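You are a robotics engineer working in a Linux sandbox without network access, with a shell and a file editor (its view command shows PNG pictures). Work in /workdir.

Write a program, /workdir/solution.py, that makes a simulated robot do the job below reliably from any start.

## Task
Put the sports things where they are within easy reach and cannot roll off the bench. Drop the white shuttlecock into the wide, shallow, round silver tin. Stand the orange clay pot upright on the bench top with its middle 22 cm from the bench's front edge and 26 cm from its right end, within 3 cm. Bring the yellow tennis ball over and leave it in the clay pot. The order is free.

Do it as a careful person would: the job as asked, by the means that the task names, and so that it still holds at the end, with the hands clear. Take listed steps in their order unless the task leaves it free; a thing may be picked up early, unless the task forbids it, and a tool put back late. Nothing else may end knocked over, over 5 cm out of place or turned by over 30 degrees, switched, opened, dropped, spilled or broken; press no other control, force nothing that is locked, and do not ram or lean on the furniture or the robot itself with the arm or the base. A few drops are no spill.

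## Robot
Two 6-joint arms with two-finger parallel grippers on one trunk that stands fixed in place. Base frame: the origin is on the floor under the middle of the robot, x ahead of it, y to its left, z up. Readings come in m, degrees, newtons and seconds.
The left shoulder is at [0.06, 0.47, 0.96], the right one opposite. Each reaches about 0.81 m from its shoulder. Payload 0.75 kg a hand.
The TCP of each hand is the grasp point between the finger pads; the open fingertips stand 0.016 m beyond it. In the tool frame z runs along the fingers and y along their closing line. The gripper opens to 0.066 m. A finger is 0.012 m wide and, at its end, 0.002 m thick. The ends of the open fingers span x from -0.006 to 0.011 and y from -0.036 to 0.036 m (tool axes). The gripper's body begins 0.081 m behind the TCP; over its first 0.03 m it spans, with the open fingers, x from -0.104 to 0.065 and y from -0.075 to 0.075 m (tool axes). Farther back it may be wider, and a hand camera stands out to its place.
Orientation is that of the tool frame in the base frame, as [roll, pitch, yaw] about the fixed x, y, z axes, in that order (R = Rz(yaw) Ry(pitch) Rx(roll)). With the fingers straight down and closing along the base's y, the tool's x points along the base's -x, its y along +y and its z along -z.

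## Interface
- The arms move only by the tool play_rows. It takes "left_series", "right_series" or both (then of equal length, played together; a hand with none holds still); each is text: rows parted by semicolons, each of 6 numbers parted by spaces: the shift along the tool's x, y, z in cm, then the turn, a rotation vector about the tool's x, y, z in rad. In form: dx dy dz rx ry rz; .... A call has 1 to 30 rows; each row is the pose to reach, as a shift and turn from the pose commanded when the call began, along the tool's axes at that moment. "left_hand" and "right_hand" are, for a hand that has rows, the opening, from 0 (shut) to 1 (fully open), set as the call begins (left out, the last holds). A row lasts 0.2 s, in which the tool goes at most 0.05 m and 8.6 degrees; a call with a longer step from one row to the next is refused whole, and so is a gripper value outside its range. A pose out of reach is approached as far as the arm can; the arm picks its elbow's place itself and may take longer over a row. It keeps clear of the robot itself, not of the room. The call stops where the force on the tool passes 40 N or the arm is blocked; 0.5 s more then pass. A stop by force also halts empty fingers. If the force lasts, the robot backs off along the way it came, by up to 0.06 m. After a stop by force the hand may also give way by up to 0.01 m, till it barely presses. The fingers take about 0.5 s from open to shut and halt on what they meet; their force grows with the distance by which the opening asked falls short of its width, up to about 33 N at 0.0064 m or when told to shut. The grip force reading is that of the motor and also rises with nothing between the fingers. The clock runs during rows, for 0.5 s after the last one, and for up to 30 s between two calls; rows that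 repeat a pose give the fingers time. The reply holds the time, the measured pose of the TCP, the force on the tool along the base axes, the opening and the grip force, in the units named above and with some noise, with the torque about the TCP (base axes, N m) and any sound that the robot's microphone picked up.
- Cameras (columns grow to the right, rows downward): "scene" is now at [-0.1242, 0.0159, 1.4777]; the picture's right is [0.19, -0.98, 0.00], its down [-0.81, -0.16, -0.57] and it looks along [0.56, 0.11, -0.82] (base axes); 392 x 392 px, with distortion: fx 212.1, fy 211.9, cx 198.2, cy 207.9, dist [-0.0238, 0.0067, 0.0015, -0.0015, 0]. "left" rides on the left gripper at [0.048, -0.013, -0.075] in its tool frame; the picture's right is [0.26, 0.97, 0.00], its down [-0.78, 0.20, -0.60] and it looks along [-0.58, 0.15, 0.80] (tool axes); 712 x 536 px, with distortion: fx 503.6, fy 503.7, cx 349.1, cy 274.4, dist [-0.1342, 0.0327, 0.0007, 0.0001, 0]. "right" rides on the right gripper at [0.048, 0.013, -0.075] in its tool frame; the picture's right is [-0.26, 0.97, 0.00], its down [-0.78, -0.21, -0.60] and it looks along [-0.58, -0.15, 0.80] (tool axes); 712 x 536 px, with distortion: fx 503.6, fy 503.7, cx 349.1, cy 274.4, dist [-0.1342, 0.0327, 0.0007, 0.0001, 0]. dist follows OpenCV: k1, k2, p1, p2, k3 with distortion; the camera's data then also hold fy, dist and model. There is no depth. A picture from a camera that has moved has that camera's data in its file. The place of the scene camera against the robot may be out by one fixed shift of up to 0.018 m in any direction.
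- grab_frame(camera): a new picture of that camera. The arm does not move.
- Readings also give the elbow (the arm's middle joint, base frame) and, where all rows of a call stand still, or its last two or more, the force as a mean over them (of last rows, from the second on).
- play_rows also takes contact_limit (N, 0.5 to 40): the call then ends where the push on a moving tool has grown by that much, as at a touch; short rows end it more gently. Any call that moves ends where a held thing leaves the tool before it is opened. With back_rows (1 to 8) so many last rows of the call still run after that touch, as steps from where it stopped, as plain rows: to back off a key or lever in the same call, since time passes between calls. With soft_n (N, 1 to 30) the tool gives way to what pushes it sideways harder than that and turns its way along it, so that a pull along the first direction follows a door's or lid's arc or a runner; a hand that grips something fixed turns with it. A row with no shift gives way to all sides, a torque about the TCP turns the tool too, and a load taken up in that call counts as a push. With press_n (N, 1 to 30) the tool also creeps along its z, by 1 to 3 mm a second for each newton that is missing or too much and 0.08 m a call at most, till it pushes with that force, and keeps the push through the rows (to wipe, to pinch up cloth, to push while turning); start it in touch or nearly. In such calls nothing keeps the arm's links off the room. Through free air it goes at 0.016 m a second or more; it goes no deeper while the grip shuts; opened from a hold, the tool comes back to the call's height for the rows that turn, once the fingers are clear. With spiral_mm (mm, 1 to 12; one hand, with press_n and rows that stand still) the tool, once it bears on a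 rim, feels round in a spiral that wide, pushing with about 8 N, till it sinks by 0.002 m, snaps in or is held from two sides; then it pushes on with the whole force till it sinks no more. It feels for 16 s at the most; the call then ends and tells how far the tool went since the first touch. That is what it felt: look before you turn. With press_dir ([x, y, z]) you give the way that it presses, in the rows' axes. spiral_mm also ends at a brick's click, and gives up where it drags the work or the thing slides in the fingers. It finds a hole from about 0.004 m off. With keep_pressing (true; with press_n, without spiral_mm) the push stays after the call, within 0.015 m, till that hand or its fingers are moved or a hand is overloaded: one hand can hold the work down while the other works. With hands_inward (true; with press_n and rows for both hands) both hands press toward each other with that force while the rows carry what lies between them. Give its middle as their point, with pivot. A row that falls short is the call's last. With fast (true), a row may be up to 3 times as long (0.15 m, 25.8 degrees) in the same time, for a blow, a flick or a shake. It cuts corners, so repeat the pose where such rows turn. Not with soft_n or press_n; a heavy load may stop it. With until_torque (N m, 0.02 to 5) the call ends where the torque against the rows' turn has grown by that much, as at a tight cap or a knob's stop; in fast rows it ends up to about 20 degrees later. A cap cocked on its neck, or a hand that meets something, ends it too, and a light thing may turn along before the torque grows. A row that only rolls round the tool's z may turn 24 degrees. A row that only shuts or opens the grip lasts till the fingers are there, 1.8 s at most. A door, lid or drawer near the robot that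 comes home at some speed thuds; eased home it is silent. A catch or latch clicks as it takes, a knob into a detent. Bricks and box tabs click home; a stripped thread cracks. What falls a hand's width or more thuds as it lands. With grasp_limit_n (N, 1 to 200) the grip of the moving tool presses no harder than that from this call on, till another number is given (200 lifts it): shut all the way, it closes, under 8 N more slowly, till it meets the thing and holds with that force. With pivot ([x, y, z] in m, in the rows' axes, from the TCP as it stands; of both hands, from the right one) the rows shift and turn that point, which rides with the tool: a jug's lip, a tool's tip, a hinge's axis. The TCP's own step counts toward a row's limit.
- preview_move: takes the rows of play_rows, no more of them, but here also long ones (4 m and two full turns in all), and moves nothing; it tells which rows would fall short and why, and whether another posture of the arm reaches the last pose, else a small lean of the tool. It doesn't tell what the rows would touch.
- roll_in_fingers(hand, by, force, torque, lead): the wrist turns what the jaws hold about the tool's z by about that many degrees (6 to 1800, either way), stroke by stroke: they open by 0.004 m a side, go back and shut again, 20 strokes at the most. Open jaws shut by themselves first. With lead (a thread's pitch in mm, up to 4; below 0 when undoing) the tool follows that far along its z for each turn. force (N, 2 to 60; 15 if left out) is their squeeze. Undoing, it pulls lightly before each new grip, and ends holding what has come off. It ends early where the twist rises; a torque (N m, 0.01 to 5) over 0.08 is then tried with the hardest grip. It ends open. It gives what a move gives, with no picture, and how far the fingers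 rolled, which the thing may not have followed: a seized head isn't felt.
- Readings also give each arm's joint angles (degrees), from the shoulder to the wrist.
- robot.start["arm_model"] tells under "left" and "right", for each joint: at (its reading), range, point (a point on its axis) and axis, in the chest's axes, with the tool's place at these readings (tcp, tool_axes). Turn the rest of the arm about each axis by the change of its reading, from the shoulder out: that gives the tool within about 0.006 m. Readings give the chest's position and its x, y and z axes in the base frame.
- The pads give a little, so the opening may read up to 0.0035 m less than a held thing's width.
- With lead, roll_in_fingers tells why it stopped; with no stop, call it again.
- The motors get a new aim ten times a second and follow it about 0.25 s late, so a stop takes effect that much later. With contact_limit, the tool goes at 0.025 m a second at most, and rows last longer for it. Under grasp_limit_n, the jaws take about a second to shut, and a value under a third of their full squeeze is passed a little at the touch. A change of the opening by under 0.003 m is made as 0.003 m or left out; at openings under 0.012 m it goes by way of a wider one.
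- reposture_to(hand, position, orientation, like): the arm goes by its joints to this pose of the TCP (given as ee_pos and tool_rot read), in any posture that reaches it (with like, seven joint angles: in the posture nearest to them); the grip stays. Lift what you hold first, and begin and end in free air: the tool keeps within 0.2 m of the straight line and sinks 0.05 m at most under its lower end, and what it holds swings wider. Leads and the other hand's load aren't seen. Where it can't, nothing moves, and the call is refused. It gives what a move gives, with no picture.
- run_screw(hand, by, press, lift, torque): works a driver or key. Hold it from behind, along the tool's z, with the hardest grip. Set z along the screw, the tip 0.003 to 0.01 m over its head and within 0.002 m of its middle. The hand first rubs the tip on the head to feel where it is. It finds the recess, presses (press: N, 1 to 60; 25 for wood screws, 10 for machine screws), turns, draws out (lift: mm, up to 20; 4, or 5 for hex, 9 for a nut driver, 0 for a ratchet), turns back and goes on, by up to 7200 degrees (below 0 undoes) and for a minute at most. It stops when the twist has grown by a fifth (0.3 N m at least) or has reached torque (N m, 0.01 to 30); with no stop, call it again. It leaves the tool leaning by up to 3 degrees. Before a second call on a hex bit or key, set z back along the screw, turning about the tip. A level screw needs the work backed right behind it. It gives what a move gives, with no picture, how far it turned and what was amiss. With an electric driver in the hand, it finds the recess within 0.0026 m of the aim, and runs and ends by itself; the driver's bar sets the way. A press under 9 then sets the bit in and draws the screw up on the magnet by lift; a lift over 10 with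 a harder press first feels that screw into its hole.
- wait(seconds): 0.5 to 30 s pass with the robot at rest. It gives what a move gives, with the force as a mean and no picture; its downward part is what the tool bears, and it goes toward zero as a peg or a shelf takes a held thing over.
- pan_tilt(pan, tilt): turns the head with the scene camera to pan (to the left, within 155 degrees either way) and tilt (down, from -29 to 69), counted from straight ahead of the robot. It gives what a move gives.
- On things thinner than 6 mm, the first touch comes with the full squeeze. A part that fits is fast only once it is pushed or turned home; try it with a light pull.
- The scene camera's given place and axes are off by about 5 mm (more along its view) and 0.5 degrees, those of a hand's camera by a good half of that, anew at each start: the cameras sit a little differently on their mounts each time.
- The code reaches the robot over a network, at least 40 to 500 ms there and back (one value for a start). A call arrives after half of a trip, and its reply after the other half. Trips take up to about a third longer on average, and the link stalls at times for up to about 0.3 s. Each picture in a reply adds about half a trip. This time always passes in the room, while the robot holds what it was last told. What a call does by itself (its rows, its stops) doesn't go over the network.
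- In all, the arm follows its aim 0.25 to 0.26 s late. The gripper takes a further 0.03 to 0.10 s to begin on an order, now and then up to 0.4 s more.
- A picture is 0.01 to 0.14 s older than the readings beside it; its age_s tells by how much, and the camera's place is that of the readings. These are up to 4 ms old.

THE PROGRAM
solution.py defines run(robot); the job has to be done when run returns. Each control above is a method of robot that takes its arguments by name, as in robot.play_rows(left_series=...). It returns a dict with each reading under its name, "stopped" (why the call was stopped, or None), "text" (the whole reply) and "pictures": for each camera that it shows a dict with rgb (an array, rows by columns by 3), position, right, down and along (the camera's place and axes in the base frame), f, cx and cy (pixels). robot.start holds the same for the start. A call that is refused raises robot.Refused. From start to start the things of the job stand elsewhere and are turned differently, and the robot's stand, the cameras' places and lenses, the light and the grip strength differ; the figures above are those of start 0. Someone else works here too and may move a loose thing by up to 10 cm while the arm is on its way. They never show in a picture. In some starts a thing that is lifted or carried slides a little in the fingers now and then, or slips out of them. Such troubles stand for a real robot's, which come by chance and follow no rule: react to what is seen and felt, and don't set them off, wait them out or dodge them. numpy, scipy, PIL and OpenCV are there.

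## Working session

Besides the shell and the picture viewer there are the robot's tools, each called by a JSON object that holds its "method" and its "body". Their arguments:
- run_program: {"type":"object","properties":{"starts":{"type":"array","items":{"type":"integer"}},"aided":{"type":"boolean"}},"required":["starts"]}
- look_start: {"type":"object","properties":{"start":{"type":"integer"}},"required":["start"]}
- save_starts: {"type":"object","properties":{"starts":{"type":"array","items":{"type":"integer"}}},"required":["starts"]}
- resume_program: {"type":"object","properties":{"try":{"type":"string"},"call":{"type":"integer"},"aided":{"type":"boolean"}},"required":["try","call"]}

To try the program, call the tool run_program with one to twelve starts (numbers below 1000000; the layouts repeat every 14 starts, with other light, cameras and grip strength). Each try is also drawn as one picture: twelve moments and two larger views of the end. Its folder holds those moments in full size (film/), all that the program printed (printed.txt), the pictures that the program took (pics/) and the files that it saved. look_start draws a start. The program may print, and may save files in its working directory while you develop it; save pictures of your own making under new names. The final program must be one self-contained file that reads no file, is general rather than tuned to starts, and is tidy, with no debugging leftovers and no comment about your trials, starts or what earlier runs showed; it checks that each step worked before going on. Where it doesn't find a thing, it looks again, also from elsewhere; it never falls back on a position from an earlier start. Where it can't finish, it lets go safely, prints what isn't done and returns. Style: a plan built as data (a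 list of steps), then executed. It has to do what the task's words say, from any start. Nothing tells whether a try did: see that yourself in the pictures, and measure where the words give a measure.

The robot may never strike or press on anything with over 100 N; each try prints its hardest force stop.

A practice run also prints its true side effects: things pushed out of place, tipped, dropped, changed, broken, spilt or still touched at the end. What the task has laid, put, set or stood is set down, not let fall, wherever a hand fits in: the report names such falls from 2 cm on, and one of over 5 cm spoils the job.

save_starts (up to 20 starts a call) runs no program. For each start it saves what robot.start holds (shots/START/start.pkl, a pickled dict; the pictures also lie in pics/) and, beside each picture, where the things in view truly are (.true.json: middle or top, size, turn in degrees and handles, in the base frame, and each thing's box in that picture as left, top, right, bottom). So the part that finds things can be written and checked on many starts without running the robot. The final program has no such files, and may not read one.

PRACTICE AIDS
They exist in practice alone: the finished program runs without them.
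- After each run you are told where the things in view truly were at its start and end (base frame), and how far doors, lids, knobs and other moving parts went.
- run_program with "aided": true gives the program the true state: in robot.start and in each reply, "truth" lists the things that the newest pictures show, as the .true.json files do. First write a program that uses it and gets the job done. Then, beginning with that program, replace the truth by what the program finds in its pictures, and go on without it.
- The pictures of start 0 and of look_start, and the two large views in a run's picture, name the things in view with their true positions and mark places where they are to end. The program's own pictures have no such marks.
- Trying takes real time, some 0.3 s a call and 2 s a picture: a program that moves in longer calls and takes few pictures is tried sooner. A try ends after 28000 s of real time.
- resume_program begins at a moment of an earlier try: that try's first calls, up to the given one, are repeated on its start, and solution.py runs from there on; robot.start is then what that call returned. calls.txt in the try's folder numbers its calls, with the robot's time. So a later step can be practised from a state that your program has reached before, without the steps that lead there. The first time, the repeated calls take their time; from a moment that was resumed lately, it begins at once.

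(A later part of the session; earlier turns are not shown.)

View /workdir/m1.png

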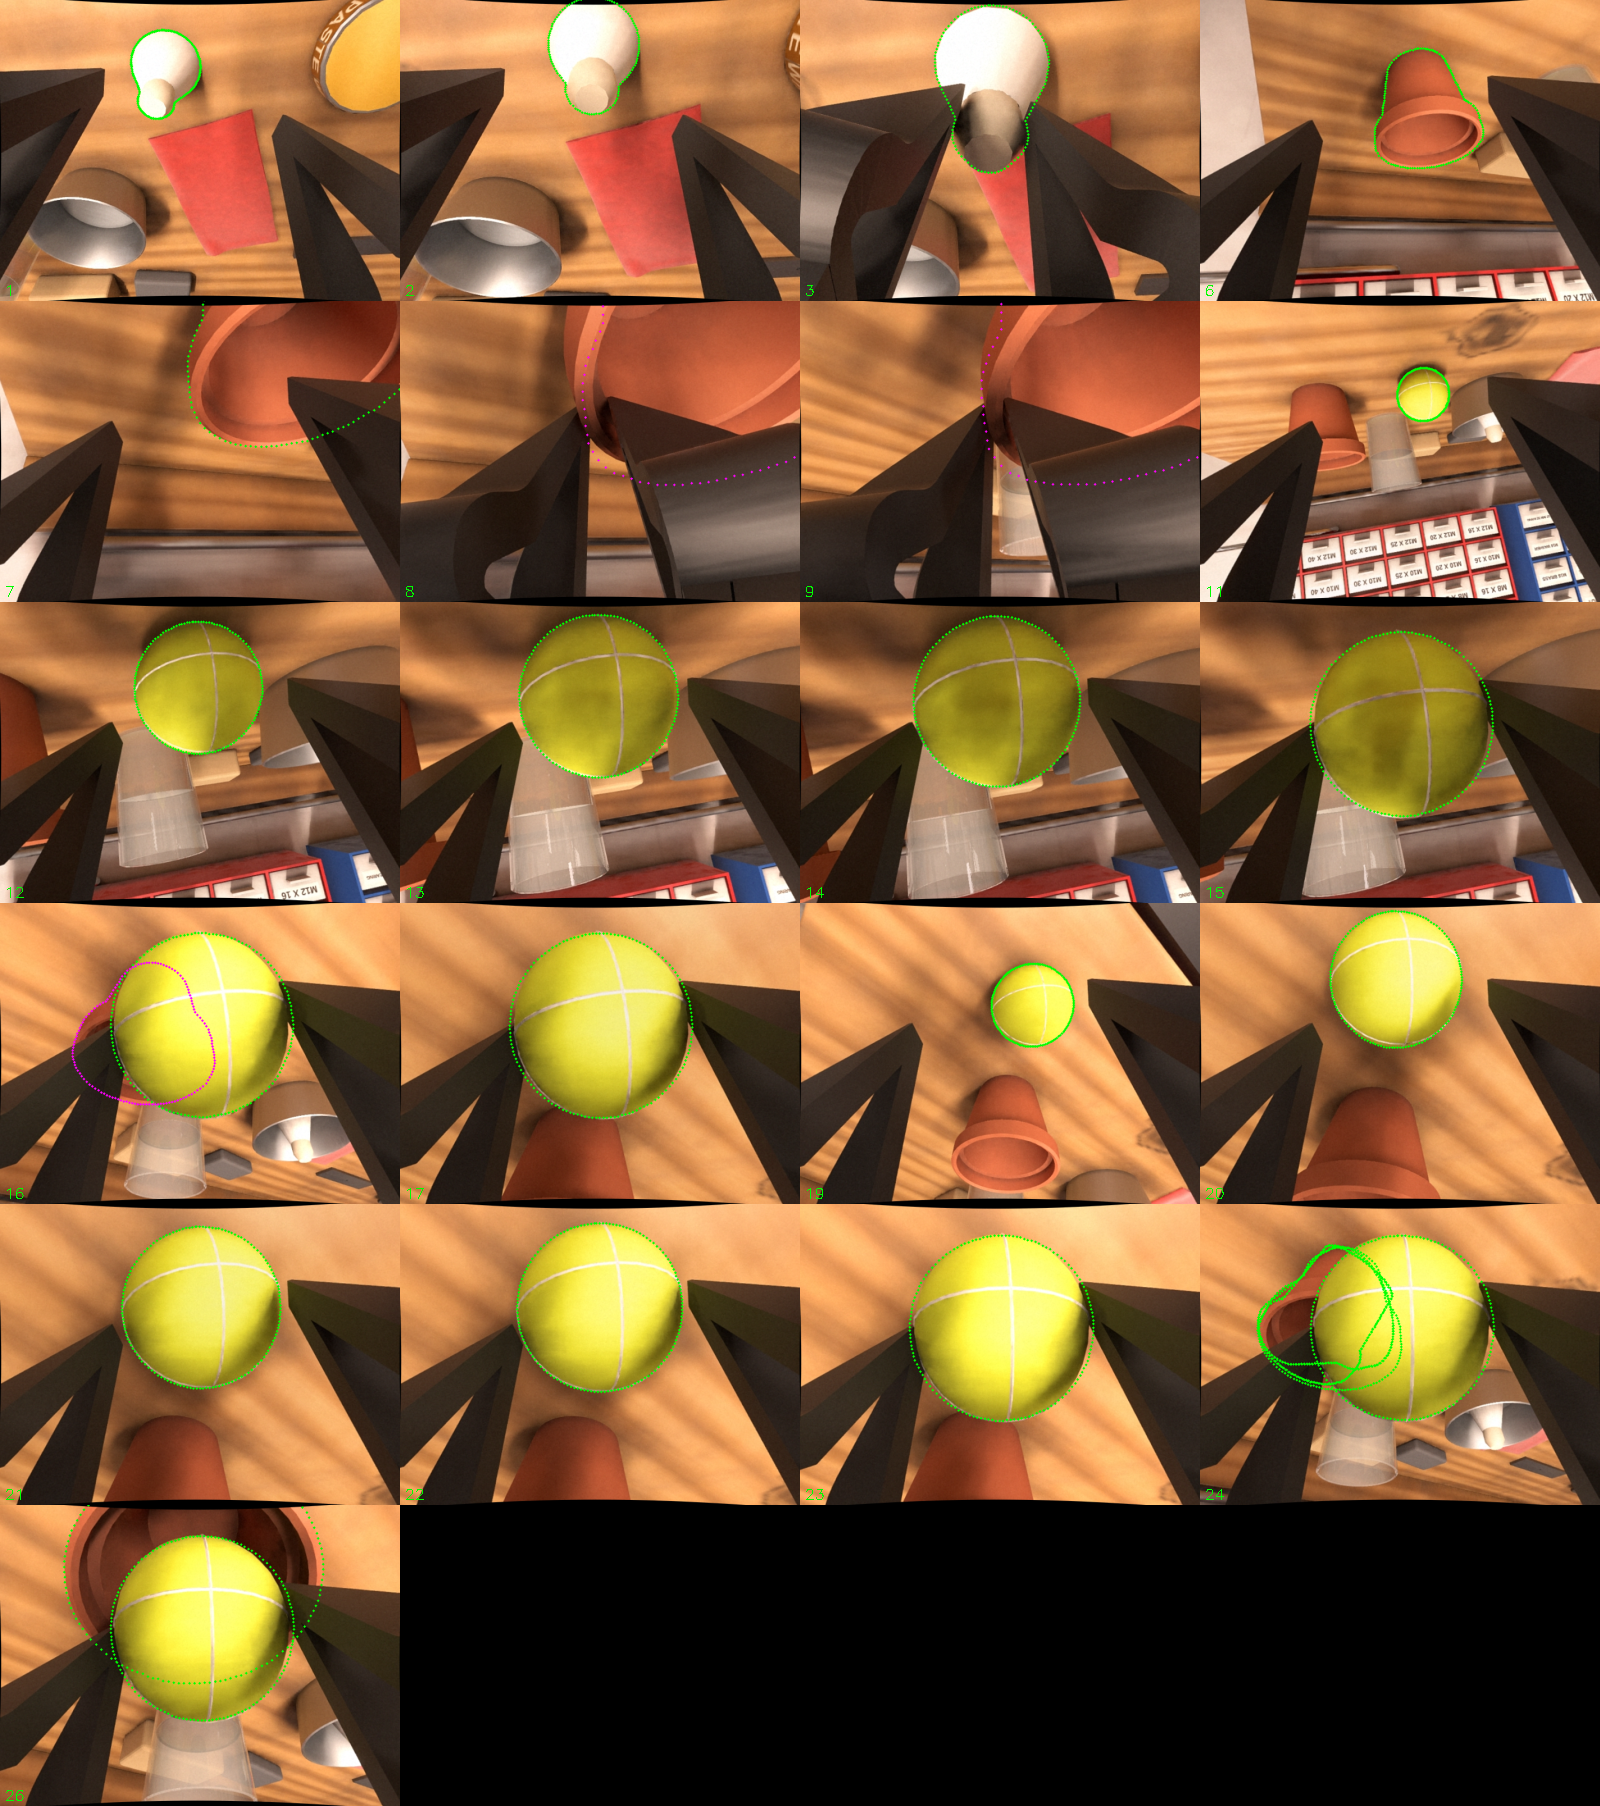

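```bash
cd /workdir && for d in runs/008*; do echo "== $d"; grep -v LYING $d/trace.txt | tac | awk '{print} /> let_go/{n=1} n&&/PIC/{exit}' | tac | awk '/> survey/{exit} {print}' | grep -v "tennis ball held" | cut -c1-130 | awk 'NR==2||f||/let_go/{print} /let_go/{f=1} {if(!f){a[NR]=$0}} END{}' | head -9; grep -v LYING $d/trace.txt | tac | awk '/> let_go/&&!n{n=1} n{print; if(++k>4) exit}' | tac | cut -c1-130| head -4;  done
```

```text
== runs/008_start196
    fit clay pot   sup 0.92 view 0.28 at [402.8 -38.5 913.5] chg [ 1.5 -1.9  1.6] lean [-0.   0.2] err [-4.2 -1.5  6.5]
> let_go tilt 10
  #110 t222 r n6 d [0. 0. 0.] p [401.2 -41.7 950.3] F [-7.4, -8.9, 1.4] w 0.0616 0.0 
  #111 t224 r n10 d [ -3.5   0.1 -39.9] p [397.7 -45.2 974.7] F [-6.3, -9.2, -7.5] w 0.066 0.0 
      TRUTH clay pot [0.403, -0.039, 0.907] tilt 0
      TRUTH tennis ball [0.403, -0.04, 0.898] tilt 31
  #112 t226 r n5 d [ -3.6  -0.6 -15.1] p [398.6 -43.2 982.6] F [1.2, 2.2, -5.2] w 0.066 0.1 
  #113 t228 r n6 d [  0.2  -1.  -67.6] p [ 393.4  -51.5 1045.2] F [-0.1, -0.5, -9.8] w 0.066 0.1 
  #114 t229 r n6 d [0. 0. 0.] p [ 393.6  -51.6 1047.3] F [-0.2, 1.3, -8.0] w 0.066 0.1 
  #108 t214 r n3 d [0.8 0.2 6. ] p [401.2 -40.6 953.9] F [3.7, 3.2, 6.4] w 0.0602 24.4 
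      TRUTH tennis ball [0.406, -0.037, 0.94] tilt 30
  #109 t215 r n2 d [ 0.9 -0.4  2.8] p [400.7 -41.6 950.3] F [-3.9, -5.3, 2.4] w 0.0602 24.0 
      TRUTH tennis ball [0.405, -0.038, 0.937] tilt 30
== runs/008_start197
    fit clay pot held  sup 0.00 view 0.16 at [410.3 -98.1 938.4] chg [0. 0. 0.] lean [0. 0.] err [-7.7 10.9 15.4]
> let_go tilt 0
  #120 t272 r n6 d [0. 0. 0.] p [ 443.5 -134.6  952. ] F [-9.6, -10.2, -1.9] w 0.0335 0.1 
      TRUTH tennis ball [0.413, -0.105, 0.898] tilt 20
  #121 t274 r n10 d [  0.1   0.  -40. ] p [ 443.4 -134.5  985.3] F [-11.4, -10.8, -6.9] w 0.0335 0.0 
  #122 t276 r n6 d [  0.6  -0.  -66.7] p [ 442.6 -134.9 1056.4] F [-18.5, -17.3, -11.0] w 0.0335 0.1 
  #123 t278 r n6 d [0. 0. 0.] p [ 443.5 -133.9 1054.9] F [6.7, 6.4, 7.6] w 0.0655 0.0 
      TRUTH tennis ball [0.413, -0.106, 0.902] tilt 32
  #119 t270 r n3 d [-1.1  1.9  7.9] p [ 445.5 -136.3  953.9] F [7.3, 2.5, 7.8] w 0.0097 20.9 
      TRUTH clay pot [0.412, -0.103, 0.909] tilt 2
      TRUTH tennis ball [0.411, -0.102, 0.899] tilt 28
== runs/008_start198
    fit clay pot held  sup 0.00 view 0.14 at [ 407.  -137.9  932.8] chg [0. 0. 0.] lean [0. 0.] err [-10.   17.1  15.8]
> let_go tilt 0
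  #131 t320 r n6 d [0. 0. 0.] p [ 437.9 -169.8  947. ] F [2.0, 0.9, 6.0] w 0.0357 0.1 
      TRUTH tennis ball [0.409, -0.147, 0.898] tilt 26
  #132 t323 r n10 d [  0.3   0.1 -40. ] p [ 437.4 -169.5  977.2] F [-11.5, -9.5, -7.9] w 0.0357 0.0 
  #133 t325 r n7 d [  1.1  -0.5 -69.8] p [ 437.7 -169.4 1050. ] F [-16.3, -13.8, -10.7] w 0.0357 0.1 
  #134 t327 r n6 d [0. 0. 0.] p [ 437.7 -169.  1050.1] F [-3.1, -1.2, 0.5] w 0.0658 0.1 
      TRUTH clay pot [0.408, -0.147, 0.909] tilt 3
      TRUTH tennis ball [0.407, -0.147, 0.9] tilt 27
  #130 t318 r n2 d [-0.5 -0.4  4.1] p [ 442.1 -173.3  954.5] F [7.3, -0.3, 14.3] w 0.0118 33.7 
      TRUTH tennis ball [0.407, -0.145, 0.898] tilt 27
== runs/008_start200
    fit clay pot   sup 0.97 view 0.29 at [409.8 -42.5 910.2] chg [ 0.9 -0.2  2.1] lean [-0.2  0. ] err [-2.2  1.5  3.2]
> let_go tilt 10
  #133 t261 r n6 d [0. 0. 0.] p [409.7 -44.8 950.5] F [-12.3, -17.8, -0.5] w 0.0634 0.1 
  #134 t264 r n10 d [ -3.6  -0.1 -39.8] p [406.3 -47.6 975.2] F [-11.0, -12.6, -8.3] w 0.066 0.1 
      TRUTH tennis ball [0.41, -0.046, 0.898] tilt 31
  #135 t266 r n5 d [ -2.9  -0.9 -14.9] p [407.1 -45.4 980.3] F [2.2, 3.5, -5.1] w 0.066 0.0 
  #136 t268 r n7 d [  0.2  -1.4 -70.2] p [ 399.1  -55.8 1046.7] F [-0.9, -2.0, -9.4] w 0.066 0.1 
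  #137 t269 r n6 d [0. 0. 0.] p [ 399.2  -55.9 1047.7] F [-0.2, 1.4, -6.5] w 0.066 0.0 
      TRUTH tennis ball [0.41, -0.044, 0.945] tilt 32
  #130 t257 r n3 d [1.  0.4 6.1] p [408.9 -43.6 953.9] F [4.9, 5.3, 5.8] w 0.0604 23.3 
  #131 t258 r n3 d [2.1 0.5 5.9] p [407.6 -45.2 951.5] F [-10.3, -12.0, -1.2] w 0.0604 24.1 
  #132 t259 r n2 d [-0.4  0.5  3.9] p [408.5 -44.5 949.6] F [-3.1, -4.7, 3.9] w 0.0604 23.5 
== runs/008_start201
    fit clay pot   sup 0.00 view 0.28 at [ 412.1 -122.9  905.5] chg [0. 0. 0.] lean [0. 0.] err [ 1.1 12.1 -1.5]
> let_go tilt 0
  #91 t228 r n6 d [0. 0. 0.] p [ 412.9 -124.2  945.3] F [-8.4, -10.0, 3.3] w 0.0621 0.0 
  #92 t231 r n10 d [ -0.   -0.1 -40. ] p [ 410.9 -125.6  971. ] F [-10.0, -10.3, -6.8] w 0.066 0.1 
      TRUTH tennis ball [0.409, -0.129, 0.898] tilt 32
  #93 t233 r n5 d [ -2.   -0.4 -14.4] p [ 412.1 -122.8  977.9] F [4.3, 3.8, -2.1] w 0.066 0.1 
  #94 t235 r n6 d [  1.6  -1.3 -67.4] p [ 412.7 -123.4 1047. ] F [-8.1, -5.9, -10.2] w 0.066 0.0 
  #95 t237 r n6 d [0. 0. 0.] p [ 412.8 -123.5 1047.7] F [-5.4, -5.1, -9.1] w 0.066 0.0 
  #89 t224 r n4 d [ 0.6  0.5 12. ] p [ 412.  -123.4  945.2] F [-1.7, -3.7, 4.8] w 0.0608 19.3 
      TRUTH clay pot [0.41, -0.13, 0.908] tilt 2
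      TRUTH tennis ball [0.41, -0.127, 0.941] tilt 31
  #90 t225 r n2 d [0.1 0.7 2.2] p [ 411.9 -123.5  944.8] F [-11.6, -12.7, 1.6] w 0.0606 18.4 
== runs/008_start202
    fit clay pot held  sup 0.00 view 0.18 at [412.7 -93.3 939.6] chg [0. 0. 0.] lean [0. 0.] err [1.7 1.7 4.6]
> let_go tilt 0
  #100 t217 r n6 d [0. 0. 0.] p [ 449.6 -125.4  956.8] F [-1.5, -0.7, -0.2] w 0.0287 0.1 
  #101 t220 r n10 d [ -0.1   0.  -40. ] p [ 448.  -126.3  990. ] F [-12.9, -11.9, -9.4] w 0.0287 0.1 
  #102 t222 r n6 d [ -1.   -0.5 -66.8] p [ 447.1 -127.  1065.9] F [-26.0, -21.1, -14.5] w 0.0287 0.1 
  #103 t225 r n6 d [0. 0. 0.] p [ 447.1 -127.  1066. ] F [-6.0, -5.0, -4.7] w 0.0655 0.1 
      TRUTH clay pot [0.41, -0.094, 0.909] tilt 1
      TRUTH tennis ball [0.41, -0.096, 0.9] tilt 44
  #98 t214 r n2 d [-0.5  0.1  2.3] p [ 447.7 -126.   959. ] F [4.1, 2.7, 2.1] w 0.0046 32.0 
  #99 t214 r n2 d [-0.3 -0.7  2.2] p [ 449.5 -125.5  956.9] F [12.8, 10.3, 9.5] w 0.0046 31.9 
```

```bash
cd /workdir && for s in 197 202; do echo "== $s"; grep -v LYING runs/008_start$s/trace.txt | sed -n '/> put_down/,$p' | grep -v "search\|jug\|tin's\|inside\|TRUTH tennis\|fit tennis\|PIC" | cut -c1-135 | head -105; done
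```

```text
== 197
> put_down
  #60 t156 r n6 d [-5.8 59.6 -3.8] p [ 467.4 -182.6  980.4] F [-1.8, -1.9, -10.3] w 0.009 20.8 
      TRUTH clay pot [0.44, -0.159, 0.921] tilt 18
  #61 t158 r n6 d [-12.5  54.4  -2.2] p [ 439.4 -134.5  998. ] F [-15.9, -14.2, -9.5] w 0.009 20.5 
      TRUTH clay pot [0.411, -0.112, 0.939] tilt 19
  #62 t159 r n3 d [-1.6 -0.3 15.7] p [ 440.6 -131.7  982.8] F [-16.6, -13.0, -7.0] w 0.009 21.1 
      TRUTH clay pot [0.411, -0.11, 0.924] tilt 18
    fit clay pot held  sup 0.00 view 0.16 at [406.7 -96.9 937.3] chg [0. 0. 0.] lean [0. 0.] err [-4.3 13.1 13.3]
  #63 t161 r n4 d [ 0.8 -1.5 12. ] p [ 443.  -131.5  974.8] F [1.7, 2.5, 3.2] w 0.009 21.0 
      TRUTH clay pot [0.414, -0.109, 0.916] tilt 18
  #64 t162 r n4 d [ 2.7  0.1 12. ] p [ 444.3 -135.5  965.2] F [6.3, 3.3, 7.3] w 0.0094 21.1 
      TRUTH clay pot [0.41, -0.109, 0.913] tilt 10
  #65 t164 r n4 d [ 0.6  3.8 10.8] p [ 441.7 -133.1  956.6] F [4.1, 0.9, 8.3] w 0.0094 21.9 
      TRUTH clay pot [0.404, -0.104, 0.909] tilt 3
  #66 t165 r n2 d [0.5 0.2 2.2] p [ 441.4 -133.4  955.8] F [3.2, -0.2, 6.8] w 0.0094 20.9 
> let_go tilt 0
  #67 t167 r n6 d [0. 0. 0.] p [ 439.4 -132.5  953.1] F [1.0, -0.9, 4.0] w 0.0335 0.1 
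  #68 t170 r n10 d [  0.1   0.  -40. ] p [ 437.9 -132.7  985.4] F [-12.8, -11.7, -6.0] w 0.0335 0.1 
  #69 t171 r n6 d [ -0.2  -0.9 -67.7] p [ 438.7 -132.  1057.2] F [-18.5, -15.9, -11.6] w 0.0335 0.1 
  #70 t173 r n6 d [0. 0. 0.] p [ 439.2 -131.6 1057.4] F [-13.4, -12.6, -7.8] w 0.0659 0.1 
> survey
  #71 t177 r n15 d [345.6 -22.7 -93.2] p [ 222.3 -399.3 1148.2] F [7.0, 4.9, 7.1] w 0.0659 0.0 
    fit clay pot   sup 1.00 view 1.00 at [ 410.1 -109.7  907.5] chg [-4.3  2.1  0. ] lean [0. 0.] err [ 5.1 -4.7  0.5]
    mark [ 413.7 -101. ] bias [-6.3  2.6  0. ]
> attempt tennis ball into the clay pot
> pick_up
> approach
  #72 t184 r n19 d [-81.4 349.  134. ] p [ 301.7  -53.1 1015.5] F [-8.1, -13.7, -4.0] w 0.0659 0.0 
    choice right tilt 0 yaw 93 0
  #73 t186 r n8 d [-49.1 -13.9  67.8] p [314.7  -4.1 948.4] F [-9.8, -18.2, -3.6] w 0.0659 0.2 
  #74 t189 r n7 d [-0.8  4.4 25.2] p [311.6  -1.  925.5] F [1.8, 1.8, 6.0] w 0.0659 0.0 
  #75 t190 r n2 d [2.6 1.4 2.3] p [308.5  -3.2 919.4] F [2.4, 6.5, 4.2] w 0.0659 0.1 
  #76 t191 r n2 d [ 0.5 -1.8 -3.8] p [309.1  -3.8 919.4] F [2.5, 6.2, 3.4] w 0.0659 0.0 
  #77 t192 r n2 d [-0.1 -1.3 -3.8] p [310.   -4.3 920.1] F [-6.8, -12.8, -4.6] w 0.0659 0.1 
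  #78 t193 r n2 d [-0.5  1.6  3.1] p [308.6  -1.6 919.2] F [6.0, 12.7, 6.1] w 0.0659 0.0 
  #79 t194 r n2 d [2.2 0.4 2.2] p [304.9  -3.1 913.4] F [7.0, 17.0, 3.8] w 0.0659 0.0 
  #80 t196 r n3 d [ 1.  -3.4 -3.6] p [306.6  -4.4 913.7] F [-1.7, 2.3, -3.0] w 0.0659 0.1 
  #81 t197 r n2 d [-0.5 -1.7 -3.3] p [309.6  -5.5 915.7] F [-1.1, 0.9, -2.3] w 0.0659 0.1 
  #82 t199 r n5 d [-2.8  0.6 14.9] p [310.5  -0.2 915.2] F [1.0, 6.2, 6.0] w 0.0659 0.1 
  #83 t200 r n5 d [ 2.7  1.9 14.4] p [311.9  -3.5 903.7] F [1.4, 3.6, 4.7] w 0.0659 0.1 
  #84 t201 r n2 d [-0.8  3.   2.9] p [311.6  -3.9 900. ] F [1.8, 2.7, 5.0] w 0.0659 0.0 
  #85 t203 r n6 d [0. 0. 0.] p [310.7  -3.9 898.2] F [-5.2, -9.9, 0.6] w 0.0608 20.7 
  #86 t206 r n8 d [  0.  -0. -28.] p [309.8  -5.8 914.3] F [-4.1, -8.6, -3.2] w 0.0608 20.1 
  #87 t207 r n4 d [ -1.6  -0.8 -12. ] p [310.4  -5.  916.2] F [-0.6, -0.9, -7.7] w 0.0608 20.3 
  #88 t208 r n4 d [ -0.9  -0.2 -10. ] p [311.4  -3.1 928. ] F [12.4, 22.1, 0.2] w 0.0608 20.0 
> put_into
  #89 t211 r n6 d [ 42.2  13.6 -40.5] p [298.5 -42.6 970.3] F [9.1, 18.1, 0.3] w 0.0608 20.2 
  #90 t212 r n6 d [ 42.8  -2.7 -34.9] p [ 288.5  -85.9 1005.7] F [7.1, 13.7, 0.1] w 0.0608 20.2 
  #91 t214 r n5 d [-24.8 -41.6 -18.1] p [ 333.1  -93.3 1036. ] F [-11.0, -13.8, -8.2] w 0.0608 20.0 
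  #92 t215 r n2 d [-5.1  0.  12.4] p [ 338.1  -90.7 1023.9] F [-8.9, -12.1, -5.4] w 0.0608 20.3 
    fit clay pot   sup 1.00 view 0.30 at [ 409.  -105.9  911.4] chg [-3.2 -1.1  4.2] lean [ 1.2 -2.6] err [ 4.  -0.9  4.4]
    fit clay pot   sup 0.47 view 0.28 at [ 444.8 -123.4  910.5] chg [ 4.6 13.4  3.2] lean [-1.7  0.8] err [ 39.8 -18.4   3.5]
  #93 t218 r n2 d [ 0.   0.  -3.5] p [ 338.9  -89.8 1027.6] F [-10.5, -14.1, -7.4] w 0.0608 20.3 
  #94 t220 r n7 d [-33.4 -61.8   0.1] p [ 405.1 -108.8 1028. ] F [-16.3, -15.6, -7.7] w 0.0608 20.3 
  #95 t220 r n2 d [-0.9 -1.1  0.6] p [ 406.5 -109.3 1027.7] F [-15.7, -16.0, -9.1] w 0.0608 19.9 
    fit clay pot   sup 0.97 view 0.75 at [ 408.  -109.7  907.5] chg [-6.3  2.1  0. ] lean [0. 0.] err [ 3.  -4.7  0.5]
  #96 t224 r n11 d [-0.4  0.3 42.3] p [ 408.2 -107.6  986.2] F [3.8, 4.1, 5.1] w 0.0608 19.9 
    fit clay pot   sup 0.97 view 0.27 at [ 408.4 -107.7  908.2] chg [-0.6 -1.8 -3.2] lean [0.1 0.4] err [ 3.4 -2.7  1.2]
  #97 t226 r n4 d [ 3.1 -0.7 12. ] p [ 406.  -109.8  967.3] F [8.5, 9.4, 5.1] w 0.0608 20.1 
  #98 t227 r n4 d [-0.1 -0.8 12. ] p [ 406.6 -109.5  956. ] F [7.3, 8.5, 4.5] w 0.0608 20.2 
  #99 t229 r n4 d [ 0.6 -0.6 10.3] p [ 406.4 -109.7  947.3] F [8.6, 9.9, 4.3] w 0.0608 19.9 
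> let_go tilt 0
  #100 t231 r n6 d [0. 0. 0.] p [ 406.5 -109.5  947.3] F [5.9, 7.8, 4.1] w 0.0651 0.0 
  #101 t233 r n10 d [ -0.1   0.  -40. ] p [ 404.8 -112.5  971.9] F [-0.7, 0.2, -6.9] w 0.0659 0.0 
      TRUTH clay pot [0.406, -0.109, 0.907] tilt 0
  #102 t235 r n5 d [ -2.9   0.9 -15.5] p [ 407.2 -109.9  987.6] F [2.4, 2.2, -5.8] w 0.0659 0.0 
  #103 t237 r n6 d [  0.4   0.6 -59.7] p [ 406.1 -110.8 1060.5] F [-10.1, -10.3, -9.1] w 0.0659 0.0 
  #104 t238 r n6 d [0. 0. 0.] p [ 406.1 -110.7 1060.9] F [-8.1, -9.0, -7.0] w 0.0659 0.2 
> survey
  #105 t242 r n15 d [ 334.1  -67.7 -100.2] p [ 221.  -401.7 1149.8] F [6.4, 4.9, 6.9] w 0.0659 0.0 
    fit clay pot   sup 1.00 view 1.00 at [ 410.2 -114.7  907.5] chg [ 7.8 -2.9  0. ] lean [0. 0.] err [ 4.2 -5.7  0.5]
    mark [ 413.7 -101. ] bias [ 2.2  4.9 -0. ]
> attempt clay pot onto its mark
> pick_up
> approach
  #106 t247 r n13 d [-154.1  254.3  109.5] p [ 372.7 -147.  1045.4] F [-11.1, -12.8, -6.5] w 0.0659 0.0 
    fit clay pot   sup 0.88 view 1.00 at [ 411.8 -111.4  909.8] chg [-0.6 -1.6  2.3] lean [-1.3  0.3] err [ 5.8 -2.4  2.8]
    fit clay pot   sup 0.11 view 0.68 at [ 492.6 -127.4  907.7] chg [24.2  2.4  0.2] lean [-1.   0.8] err [ 86.6 -18.4   0.7]
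    choice right tilt 0 yaw 46 -1
  #107 t251 r n8 d [-53.2 -52.5  41.6] p [ 446.  -144.7 1002.8] F [-16.6, -13.3, -6.6] w 0.0659 0.1 
    fit clay pot   sup 1.00 view 0.27 at [ 407.7 -113.   909.1] chg [-4.1 -1.6 -0.7] lean [-0.1  0.1] err [ 1.7 -4.   2.1]
  #108 t254 r n11 d [ 4.   0.1 45.2] p [ 445.4 -147.   954.2] F [7.7, 7.7, 4.3] w 0.0659 0.1 
  #109 t255 r n2 d [ 2.   1.3 -3.4] p [ 444.8 -147.5  953.1] F [11.2, 9.3, 2.4] w 0.0659 0.0 
  #110 t256 r n3 d [ 1.3  1.2 -4.5] p [ 443.2 -148.8  950.8] F [16.7, 13.0, 0.2] w 0.0659 0.0 
  #111 t258 r n6 d [0. 0. 0.] p [ 441.6 -148.1  951.7] F [10.5, 10.8, -0.2] w 0.0101 20.8 
      TRUTH clay pot [0.408, -0.113, 0.908] tilt 0
  #112 t261 r n8 d [  0.4  -0.  -28. ] p [ 440.6 -148.5  971.6] F [-0.2, 0.7, -9.6] w 0.0094 21.1 
      TRUTH clay pot [0.412, -0.123, 0.915] tilt 16
  #113 t262 r n3 d [-0.8 -0.4 -8.1] p [ 441.1 -148.1  977.3] F [1.2, 1.3, -11.3] w 0.009 21.2 
      TRUTH clay pot [0.414, -0.124, 0.92] tilt 19
    fit clay pot held  sup 0.00 view 0.15 at [ 406.9 -113.2  934.8] chg [0. 0. 0.] lean [0. 0.] err [-7.1 10.8 14.8]
> put_down
  #114 t263 r n3 d [-12.    6.5  -3.1] p [ 445.4 -137.9  993.7] F [0.9, 0.1, -3.3] w 0.009 21.1 
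      TRUTH clay pot [0.421, -0.113, 0.936] tilt 19
  #115 t264 r n3 d [-1.4  2.5 13.6] p [ 445.6 -134.8  989. ] F [-11.0, -10.7, -4.3] w 0.009 21.0 
      TRUTH clay pot [0.42, -0.11, 0.931] tilt 19
  #116 t266 r n2 d [0.8 0.5 8.8] p [ 444.3 -133.3  980.8] F [-9.6, -10.1, -4.8] w 0.009 20.6 
      TRUTH clay pot [0.418, -0.109, 0.923] tilt 19
    fit clay pot held  sup 0.00 view 0.16 at [410.3 -98.1 938.4] chg [0. 0. 0.] lean [0. 0.] err [-7.7 10.9 15.4]
  #117 t267 r n4 d [ 0.8 -1.5 12. ] p [ 446.2 -133.7  973.4] F [8.2, 5.7, 8.8] w 0.009 20.8 
      TRUTH clay pot [0.419, -0.109, 0.916] tilt 18
  #118 t269 r n4 d [ 1.9  0.2 12. ] p [ 445.4 -137.   960. ] F [10.1, 6.5, 6.7] w 0.0094 20.8 
      TRUTH clay pot [0.413, -0.106, 0.911] tilt 7
  #119 t270 r n3 d [-1.1  1.9  7.9] p [ 445.5 -136.3  953.9] F [7.3, 2.5, 7.8] w 0.0097 20.9 
      TRUTH clay pot [0.412, -0.103, 0.909] tilt 2
== 202
> put_down
  #43 t101 r n6 d [-42.6  41.9  -4.9] p [ 438.8 -176.7  999.5] F [-18.5, -13.7, -8.8] w 0.0047 31.7 
      TRUTH clay pot [0.399, -0.145, 0.95] tilt 1
  #44 t102 r n5 d [-39.1  34.1  14.6] p [ 445.  -124.3  987.1] F [-20.9, -19.7, -9.7] w 0.0047 31.6 
      TRUTH clay pot [0.403, -0.096, 0.938] tilt 0
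    fit clay pot held  sup 0.00 view 0.18 at [412.2 -90.9 941. ] chg [0. 0. 0.] lean [0. 0.] err [9.2 5.1 3. ]
  #45 t104 r n4 d [ 1.   0.3 12. ] p [ 445.2 -123.2  977.7] F [4.9, 4.8, 4.9] w 0.0047 32.1 
      TRUTH clay pot [0.403, -0.095, 0.929] tilt 0
  #46 t105 r n4 d [ 2.  -0.4 12. ] p [ 443.7 -124.1  963.4] F [5.9, 6.5, 4.7] w 0.0047 31.9 
      TRUTH clay pot [0.401, -0.096, 0.915] tilt 0
  #47 t106 r n3 d [ 0.2 -0.9  5.9] p [ 444.5 -125.1  960.5] F [2.5, 5.1, 4.6] w 0.0047 32.0 
      TRUTH clay pot [0.402, -0.096, 0.912] tilt 0
  #48 t108 r n2 d [0.1 0.3 3. ] p [ 445.3 -126.   956.2] F [9.5, 10.1, 9.9] w 0.0047 31.5 
      TRUTH clay pot [0.403, -0.097, 0.908] tilt 0
> let_go tilt 0
  #49 t110 r n6 d [0. 0. 0.] p [ 445.7 -126.5  956.2] F [0.0, -0.9, 0.1] w 0.0289 0.0 
  #50 t113 r n10 d [  0.  -0. -40.] p [ 443.5 -126.   991.8] F [-18.4, -15.6, -8.8] w 0.0289 0.2 
  #51 t115 r n6 d [ -0.5  -1.8 -64.4] p [ 443.5 -126.1 1058.7] F [4.8, 4.0, 5.5] w 0.0289 0.1 
  #52 t117 r n6 d [0. 0. 0.] p [ 444.1 -125.7 1057.8] F [0.7, 0.2, -0.1] w 0.0657 0.1 
> survey
  #53 t121 r n15 d [352.4 -24.3 -95.8] p [ 222.1 -400.4 1150.2] F [9.0, 5.2, 8.2] w 0.0657 0.0 
    fit clay pot   sup 1.00 view 1.00 at [405.6 -98.3 907.5] chg [-4.4  2.4  0. ] lean [0. 0.] err [ 4.6 -2.3  0.5]
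    mark [414.9 -93.3] bias [-3.4  2.   0. ]
> attempt tennis ball into the clay pot
> pick_up
> approach
  #54 t128 r n19 d [ 12.2 460.1 136.6] p [ 210.4   58.7 1012.6] F [-0.6, -33.0, -8.2] w 0.0657 0.1 
    choice right tilt 40 yaw -8 0
  #55 t132 r n17 d [-97.1  -2.9 185.1] p [398.9  29.5 935.3] F [-12.1, -27.8, -2.4] w 0.0657 0.0 
  #56 t135 r n8 d [-3.1  2.3 28.5] p [418.4  29.9 915.4] F [-12.3, -24.8, 0.4] w 0.0657 0.1 
  #57 t136 r n3 d [-1.6 -0.7  7.2] p [424.1  28.5 911.4] F [-10.0, -18.9, 1.0] w 0.0657 0.1 
  #58 t138 r n5 d [ 0.3 -0.2 16.5] p [434.5  27.7 899.9] F [-12.1, -24.3, 1.6] w 0.0659 0.8 
  #59 t140 r n6 d [0. 0. 0.] p [435.3  28.5 898.3] F [-6.2, -10.3, 1.6] w 0.0599 22.3 
  #60 t142 r n8 d [-18.    0.2 -21.4] p [435.3  27.6 911.6] F [-8.7, -19.2, -5.4] w 0.0599 22.9 
  #61 t144 r n5 d [ -9.4   0.7 -11.4] p [434.9  28.6 915.3] F [10.7, 24.8, -2.6] w 0.0599 22.8 
  #62 t146 r n4 d [-7.3 -0.2 -8.2] p [436.   28.4 921.5] F [-2.2, -2.5, -9.6] w 0.0599 23.1 
> put_into
  #63 t148 r n6 d [ 20.6 -16.8 -53.8] p [387.   17.2 956.2] F [13.6, 29.5, 0.7] w 0.0599 23.4 
  #64 t150 r n6 d [ 34.4  -4.7 -48.9] p [333.3   8.5 982.1] F [7.1, 15.2, -2.0] w 0.0599 23.4 
  #65 t152 r n6 d [ 41.8   8.7 -41.3] p [ 277.5   -4.2 1004.6] F [-0.4, 0.1, -10.4] w 0.0599 22.7 
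  #66 t153 r n6 d [  8.5 -58.2 -12. ] p [ 303.8  -53.5 1023. ] F [6.0, 11.0, -1.4] w 0.0599 23.3 
  #67 t155 r n4 d [ 11.2 -36.4  -4.9] p [ 321.6  -86.3 1028.1] F [13.1, 21.3, 4.7] w 0.0599 22.4 
    fit clay pot   sup 1.00 view 0.31 at [398.  -98.6 911. ] chg [0.1 0.8 4.1] lean [ 0.1 -0.9] err [-3.  -2.6  4. ]
    fit clay pot   sup 0.45 view 0.31 at [ 429.1 -114.7  911.8] chg [ 3.1 16.7  5. ] lean [-2.6  0.2] err [ 28.1 -18.7   4.8]
  #68 t157 r n2 d [-0.   0.  -3.8] p [ 319.8  -88.9 1030.2] F [-1.5, -2.9, -10.8] w 0.0599 22.4 
  #69 t159 r n7 d [-42.5 -64.8  -2.3] p [ 394.3 -104.3 1049.4] F [-18.9, -19.6, -13.2] w 0.0599 22.6 
  #70 t160 r n3 d [-2.9  0.4 17.6] p [ 398.3 -101.6 1033.4] F [-12.2, -13.7, -5.5] w 0.0599 22.7 
  #71 t161 r n2 d [1.1 1.7 1.5] p [ 397.3 -100.5 1032.4] F [-7.8, -11.3, -3.3] w 0.0599 23.1 
    fit clay pot   sup 0.97 view 0.78 at [404.  -98.  907.5] chg [-6.   2.7  0. ] lean [0. 0.] err [ 3.  -2.   0.5]
  #72 t164 r n11 d [ 1.4  0.2 42.5] p [397.1 -99.9 985.7] F [9.3, 9.1, 5.4] w 0.0599 22.4 
  #73 t165 r n2 d [ 1.6 -0.4 -4.2] p [ 396.6 -100.2  984.5] F [12.1, 12.6, 3.7] w 0.0599 22.1 
  #74 t166 r n3 d [ 1.1 -0.5 -5.4] p [ 395.1 -102.2  980.5] F [20.1, 21.7, 5.1] w 0.0599 22.7 
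  #75 t168 r n4 d [-1.3 -0.3 -9.4] p [ 394.6 -102.4  986.5] F [1.7, 1.8, -8.6] w 0.0599 22.5 
    fit clay pot   sup 1.00 view 0.30 at [400.3 -98.1 912. ] chg [2.3 0.4 1. ] lean [0.3 0.2] err [-0.7 -2.1  5. ]
  #76 t170 r n4 d [-4.6 -1.8 12. ] p [400.1 -99.  985.9] F [13.0, 15.4, 4.6] w 0.0599 22.7 
  #77 t171 r n4 d [ 2.1 -0.  12. ] p [ 398.5 -101.   980.7] F [-7.6, -6.9, -4.8] w 0.0599 23.1 
  #78 t172 r n4 d [-0.7  0.1 12. ] p [ 399.4 -100.2  976.1] F [2.7, 3.8, 6.3] w 0.0599 23.1 
  #79 t174 r n4 d [ 0.6  0.2 12. ] p [ 399.4 -101.1  964.2] F [3.5, 3.0, 6.0] w 0.0599 22.8 
  #80 t175 r n4 d [-0.2  0.9 12. ] p [ 399.4 -100.8  951.8] F [3.3, 3.2, 6.0] w 0.0599 22.9 
  #81 t176 r n2 d [-0.1  0.7  2.3] p [398.1 -99.2 947.4] F [6.2, 5.7, 7.3] w 0.0599 23.3 
> let_go tilt 0
  #82 t179 r n6 d [0. 0. 0.] p [ 398.8 -100.   946.7] F [-3.2, -4.9, -2.8] w 0.0655 0.1 
  #83 t181 r n10 d [  0.   0. -40.] p [397.7 -99.8 978.7] F [-11.8, -13.5, -7.7] w 0.0659 0.1 
  #84 t183 r n6 d [  0.6  -1.  -68. ] p [ 398.4 -100.9 1053.7] F [-20.6, -22.1, -14.3] w 0.0659 0.0 
  #85 t185 r n6 d [0. 0. 0.] p [ 398.6 -100.8 1054. ] F [-18.1, -18.5, -11.3] w 0.0659 0.1 
> survey
  #86 t188 r n15 d [340.5 -68.7 -99.9] p [ 223.6 -400.  1147.3] F [9.3, 6.5, 8.9] w 0.0659 0.0 
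    fit clay pot   sup 1.00 view 1.00 at [401.6 -98.8 907.5] chg [ 7.5 -2.2  0. ] lean [0. 0.] err [ 3.6 -1.8  0.5]
    mark [414.9 -93.3] bias [-7.7 -1.1 -0. ]
> attempt clay pot onto its mark
> pick_up
> approach
  #87 t193 r n13 d [-136.2  261.2  104.6] p [ 356.5 -141.7 1046.1] F [-13.2, -15.7, -10.2] w 0.0659 0.1 
    fit clay pot   sup 1.00 view 0.91 at [ 397.  -100.5  912.2] chg [ 3.1 -0.5  4.7] lean [0.4 0.2] err [-1.  -3.5  5.2]
    fit clay pot   sup 0.18 view 0.81 at [ 458.3 -100.3  905.4] chg [ 4.4  7.6 -2.1] lean [-1.8  1.1] err [60.3 -3.3 -1.6]
    choice right tilt 0 yaw 48 -1
  #88 t197 r n8 d [-58.3 -51.4  40.1] p [ 432.6 -129.9 1005.3] F [-21.1, -17.2, -9.6] w 0.0659 0.0 
    fit clay pot   sup 0.98 view 0.30 at [399.  -98.1 911.2] chg [ 2.1  2.4 -1.1] lean [-0.1  0. ] err [ 1.  -1.1  4.2]
  #89 t200 r n11 d [-1.3 -3.2 45.6] p [ 437.7 -129.9  964.4] F [2.8, 3.1, 8.1] w 0.0659 0.1 
  #90 t201 r n3 d [2.3 0.6 4.7] p [ 436.  -131.7  958.1] F [5.4, 5.3, 6.4] w 0.0659 0.2 
  #91 t204 r n6 d [0. 0. 0.] p [ 435.7 -131.3  956.7] F [0.9, 2.7, 5.2] w 0.0046 31.5 
  #92 t206 r n8 d [  0.   0. -28.] p [ 434.  -133.4  974.3] F [-16.8, -14.3, -11.0] w 0.0046 31.8 
      TRUTH clay pot [0.395, -0.103, 0.925] tilt 1
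  #93 t207 r n4 d [ -2.5   0.2 -10.5] p [ 436.2 -131.5  983. ] F [-14.1, -13.1, -12.0] w 0.0046 32.1 
      TRUTH clay pot [0.397, -0.1, 0.933] tilt 1
    fit clay pot held  sup 0.00 view 0.16 at [399.3 -98.6 937.5] chg [0. 0. 0.] lean [0. 0.] err [2.3 1.4 4.5]
> put_down
  #94 t208 r n2 d [-12.   -5.6  -1.9] p [ 448.  -126.4  991. ] F [-22.4, -19.3, -11.4] w 0.0046 32.5 
      TRUTH clay pot [0.41, -0.094, 0.941] tilt 2
  #95 t210 r n2 d [-0.3 -0.2  6.2] p [ 448.9 -126.9  985.2] F [-13.5, -11.9, -6.1] w 0.0046 32.0 
      TRUTH clay pot [0.411, -0.095, 0.935] tilt 1
    fit clay pot held  sup 0.00 view 0.18 at [412.7 -93.3 939.6] chg [0. 0. 0.] lean [0. 0.] err [1.7 1.7 4.6]
  #96 t211 r n4 d [-0.2  0.8 12. ] p [ 451.1 -124.8  979. ] F [3.1, 3.2, 5.2] w 0.0046 31.4 
      TRUTH clay pot [0.413, -0.092, 0.929] tilt 1
  #97 t212 r n4 d [ 3.   0.9 12. ] p [ 448.1 -126.7  959.2] F [0.5, -0.2, -1.0] w 0.0046 31.8 
      TRUTH clay pot [0.41, -0.094, 0.909] tilt 1
  #98 t214 r n2 d [-0.5  0.1  2.3] p [ 447.7 -126.   959. ] F [4.1, 2.7, 2.1] w 0.0046 32.0 
  #99 t214 r n2 d [-0.3 -0.7  2.2] p [ 449.5 -125.5  956.9] F [12.8, 10.3, 9.5] w 0.0046 31.9 
> let_go tilt 0
  #100 t217 r n6 d [0. 0. 0.] p [ 449.6 -125.4  956.8] F [-1.5, -0.7, -0.2] w 0.0287 0.1 
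  #101 t220 r n10 d [ -0.1   0.  -40. ] p [ 448.  -126.3  990. ] F [-12.9, -11.9, -9.4] w 0.0287 0.1 
  #102 t222 r n6 d [ -1.   -0.5 -66.8] p [ 447.1 -127.  1065.9] F [-26.0, -21.1, -14.5] w 0.0287 0.1 
  #103 t225 r n6 d [0. 0. 0.] p [ 447.1 -127.  1066. ] F [-6.0, -5.0, -4.7] w 0.0655 0.1 
> survey
  #104 t228 r n15 d [353.  -17.  -90.8] p [ 222.5 -397.6 1149.9] F [9.3, 5.7, 9.7] w 0.0655 0.1 
```

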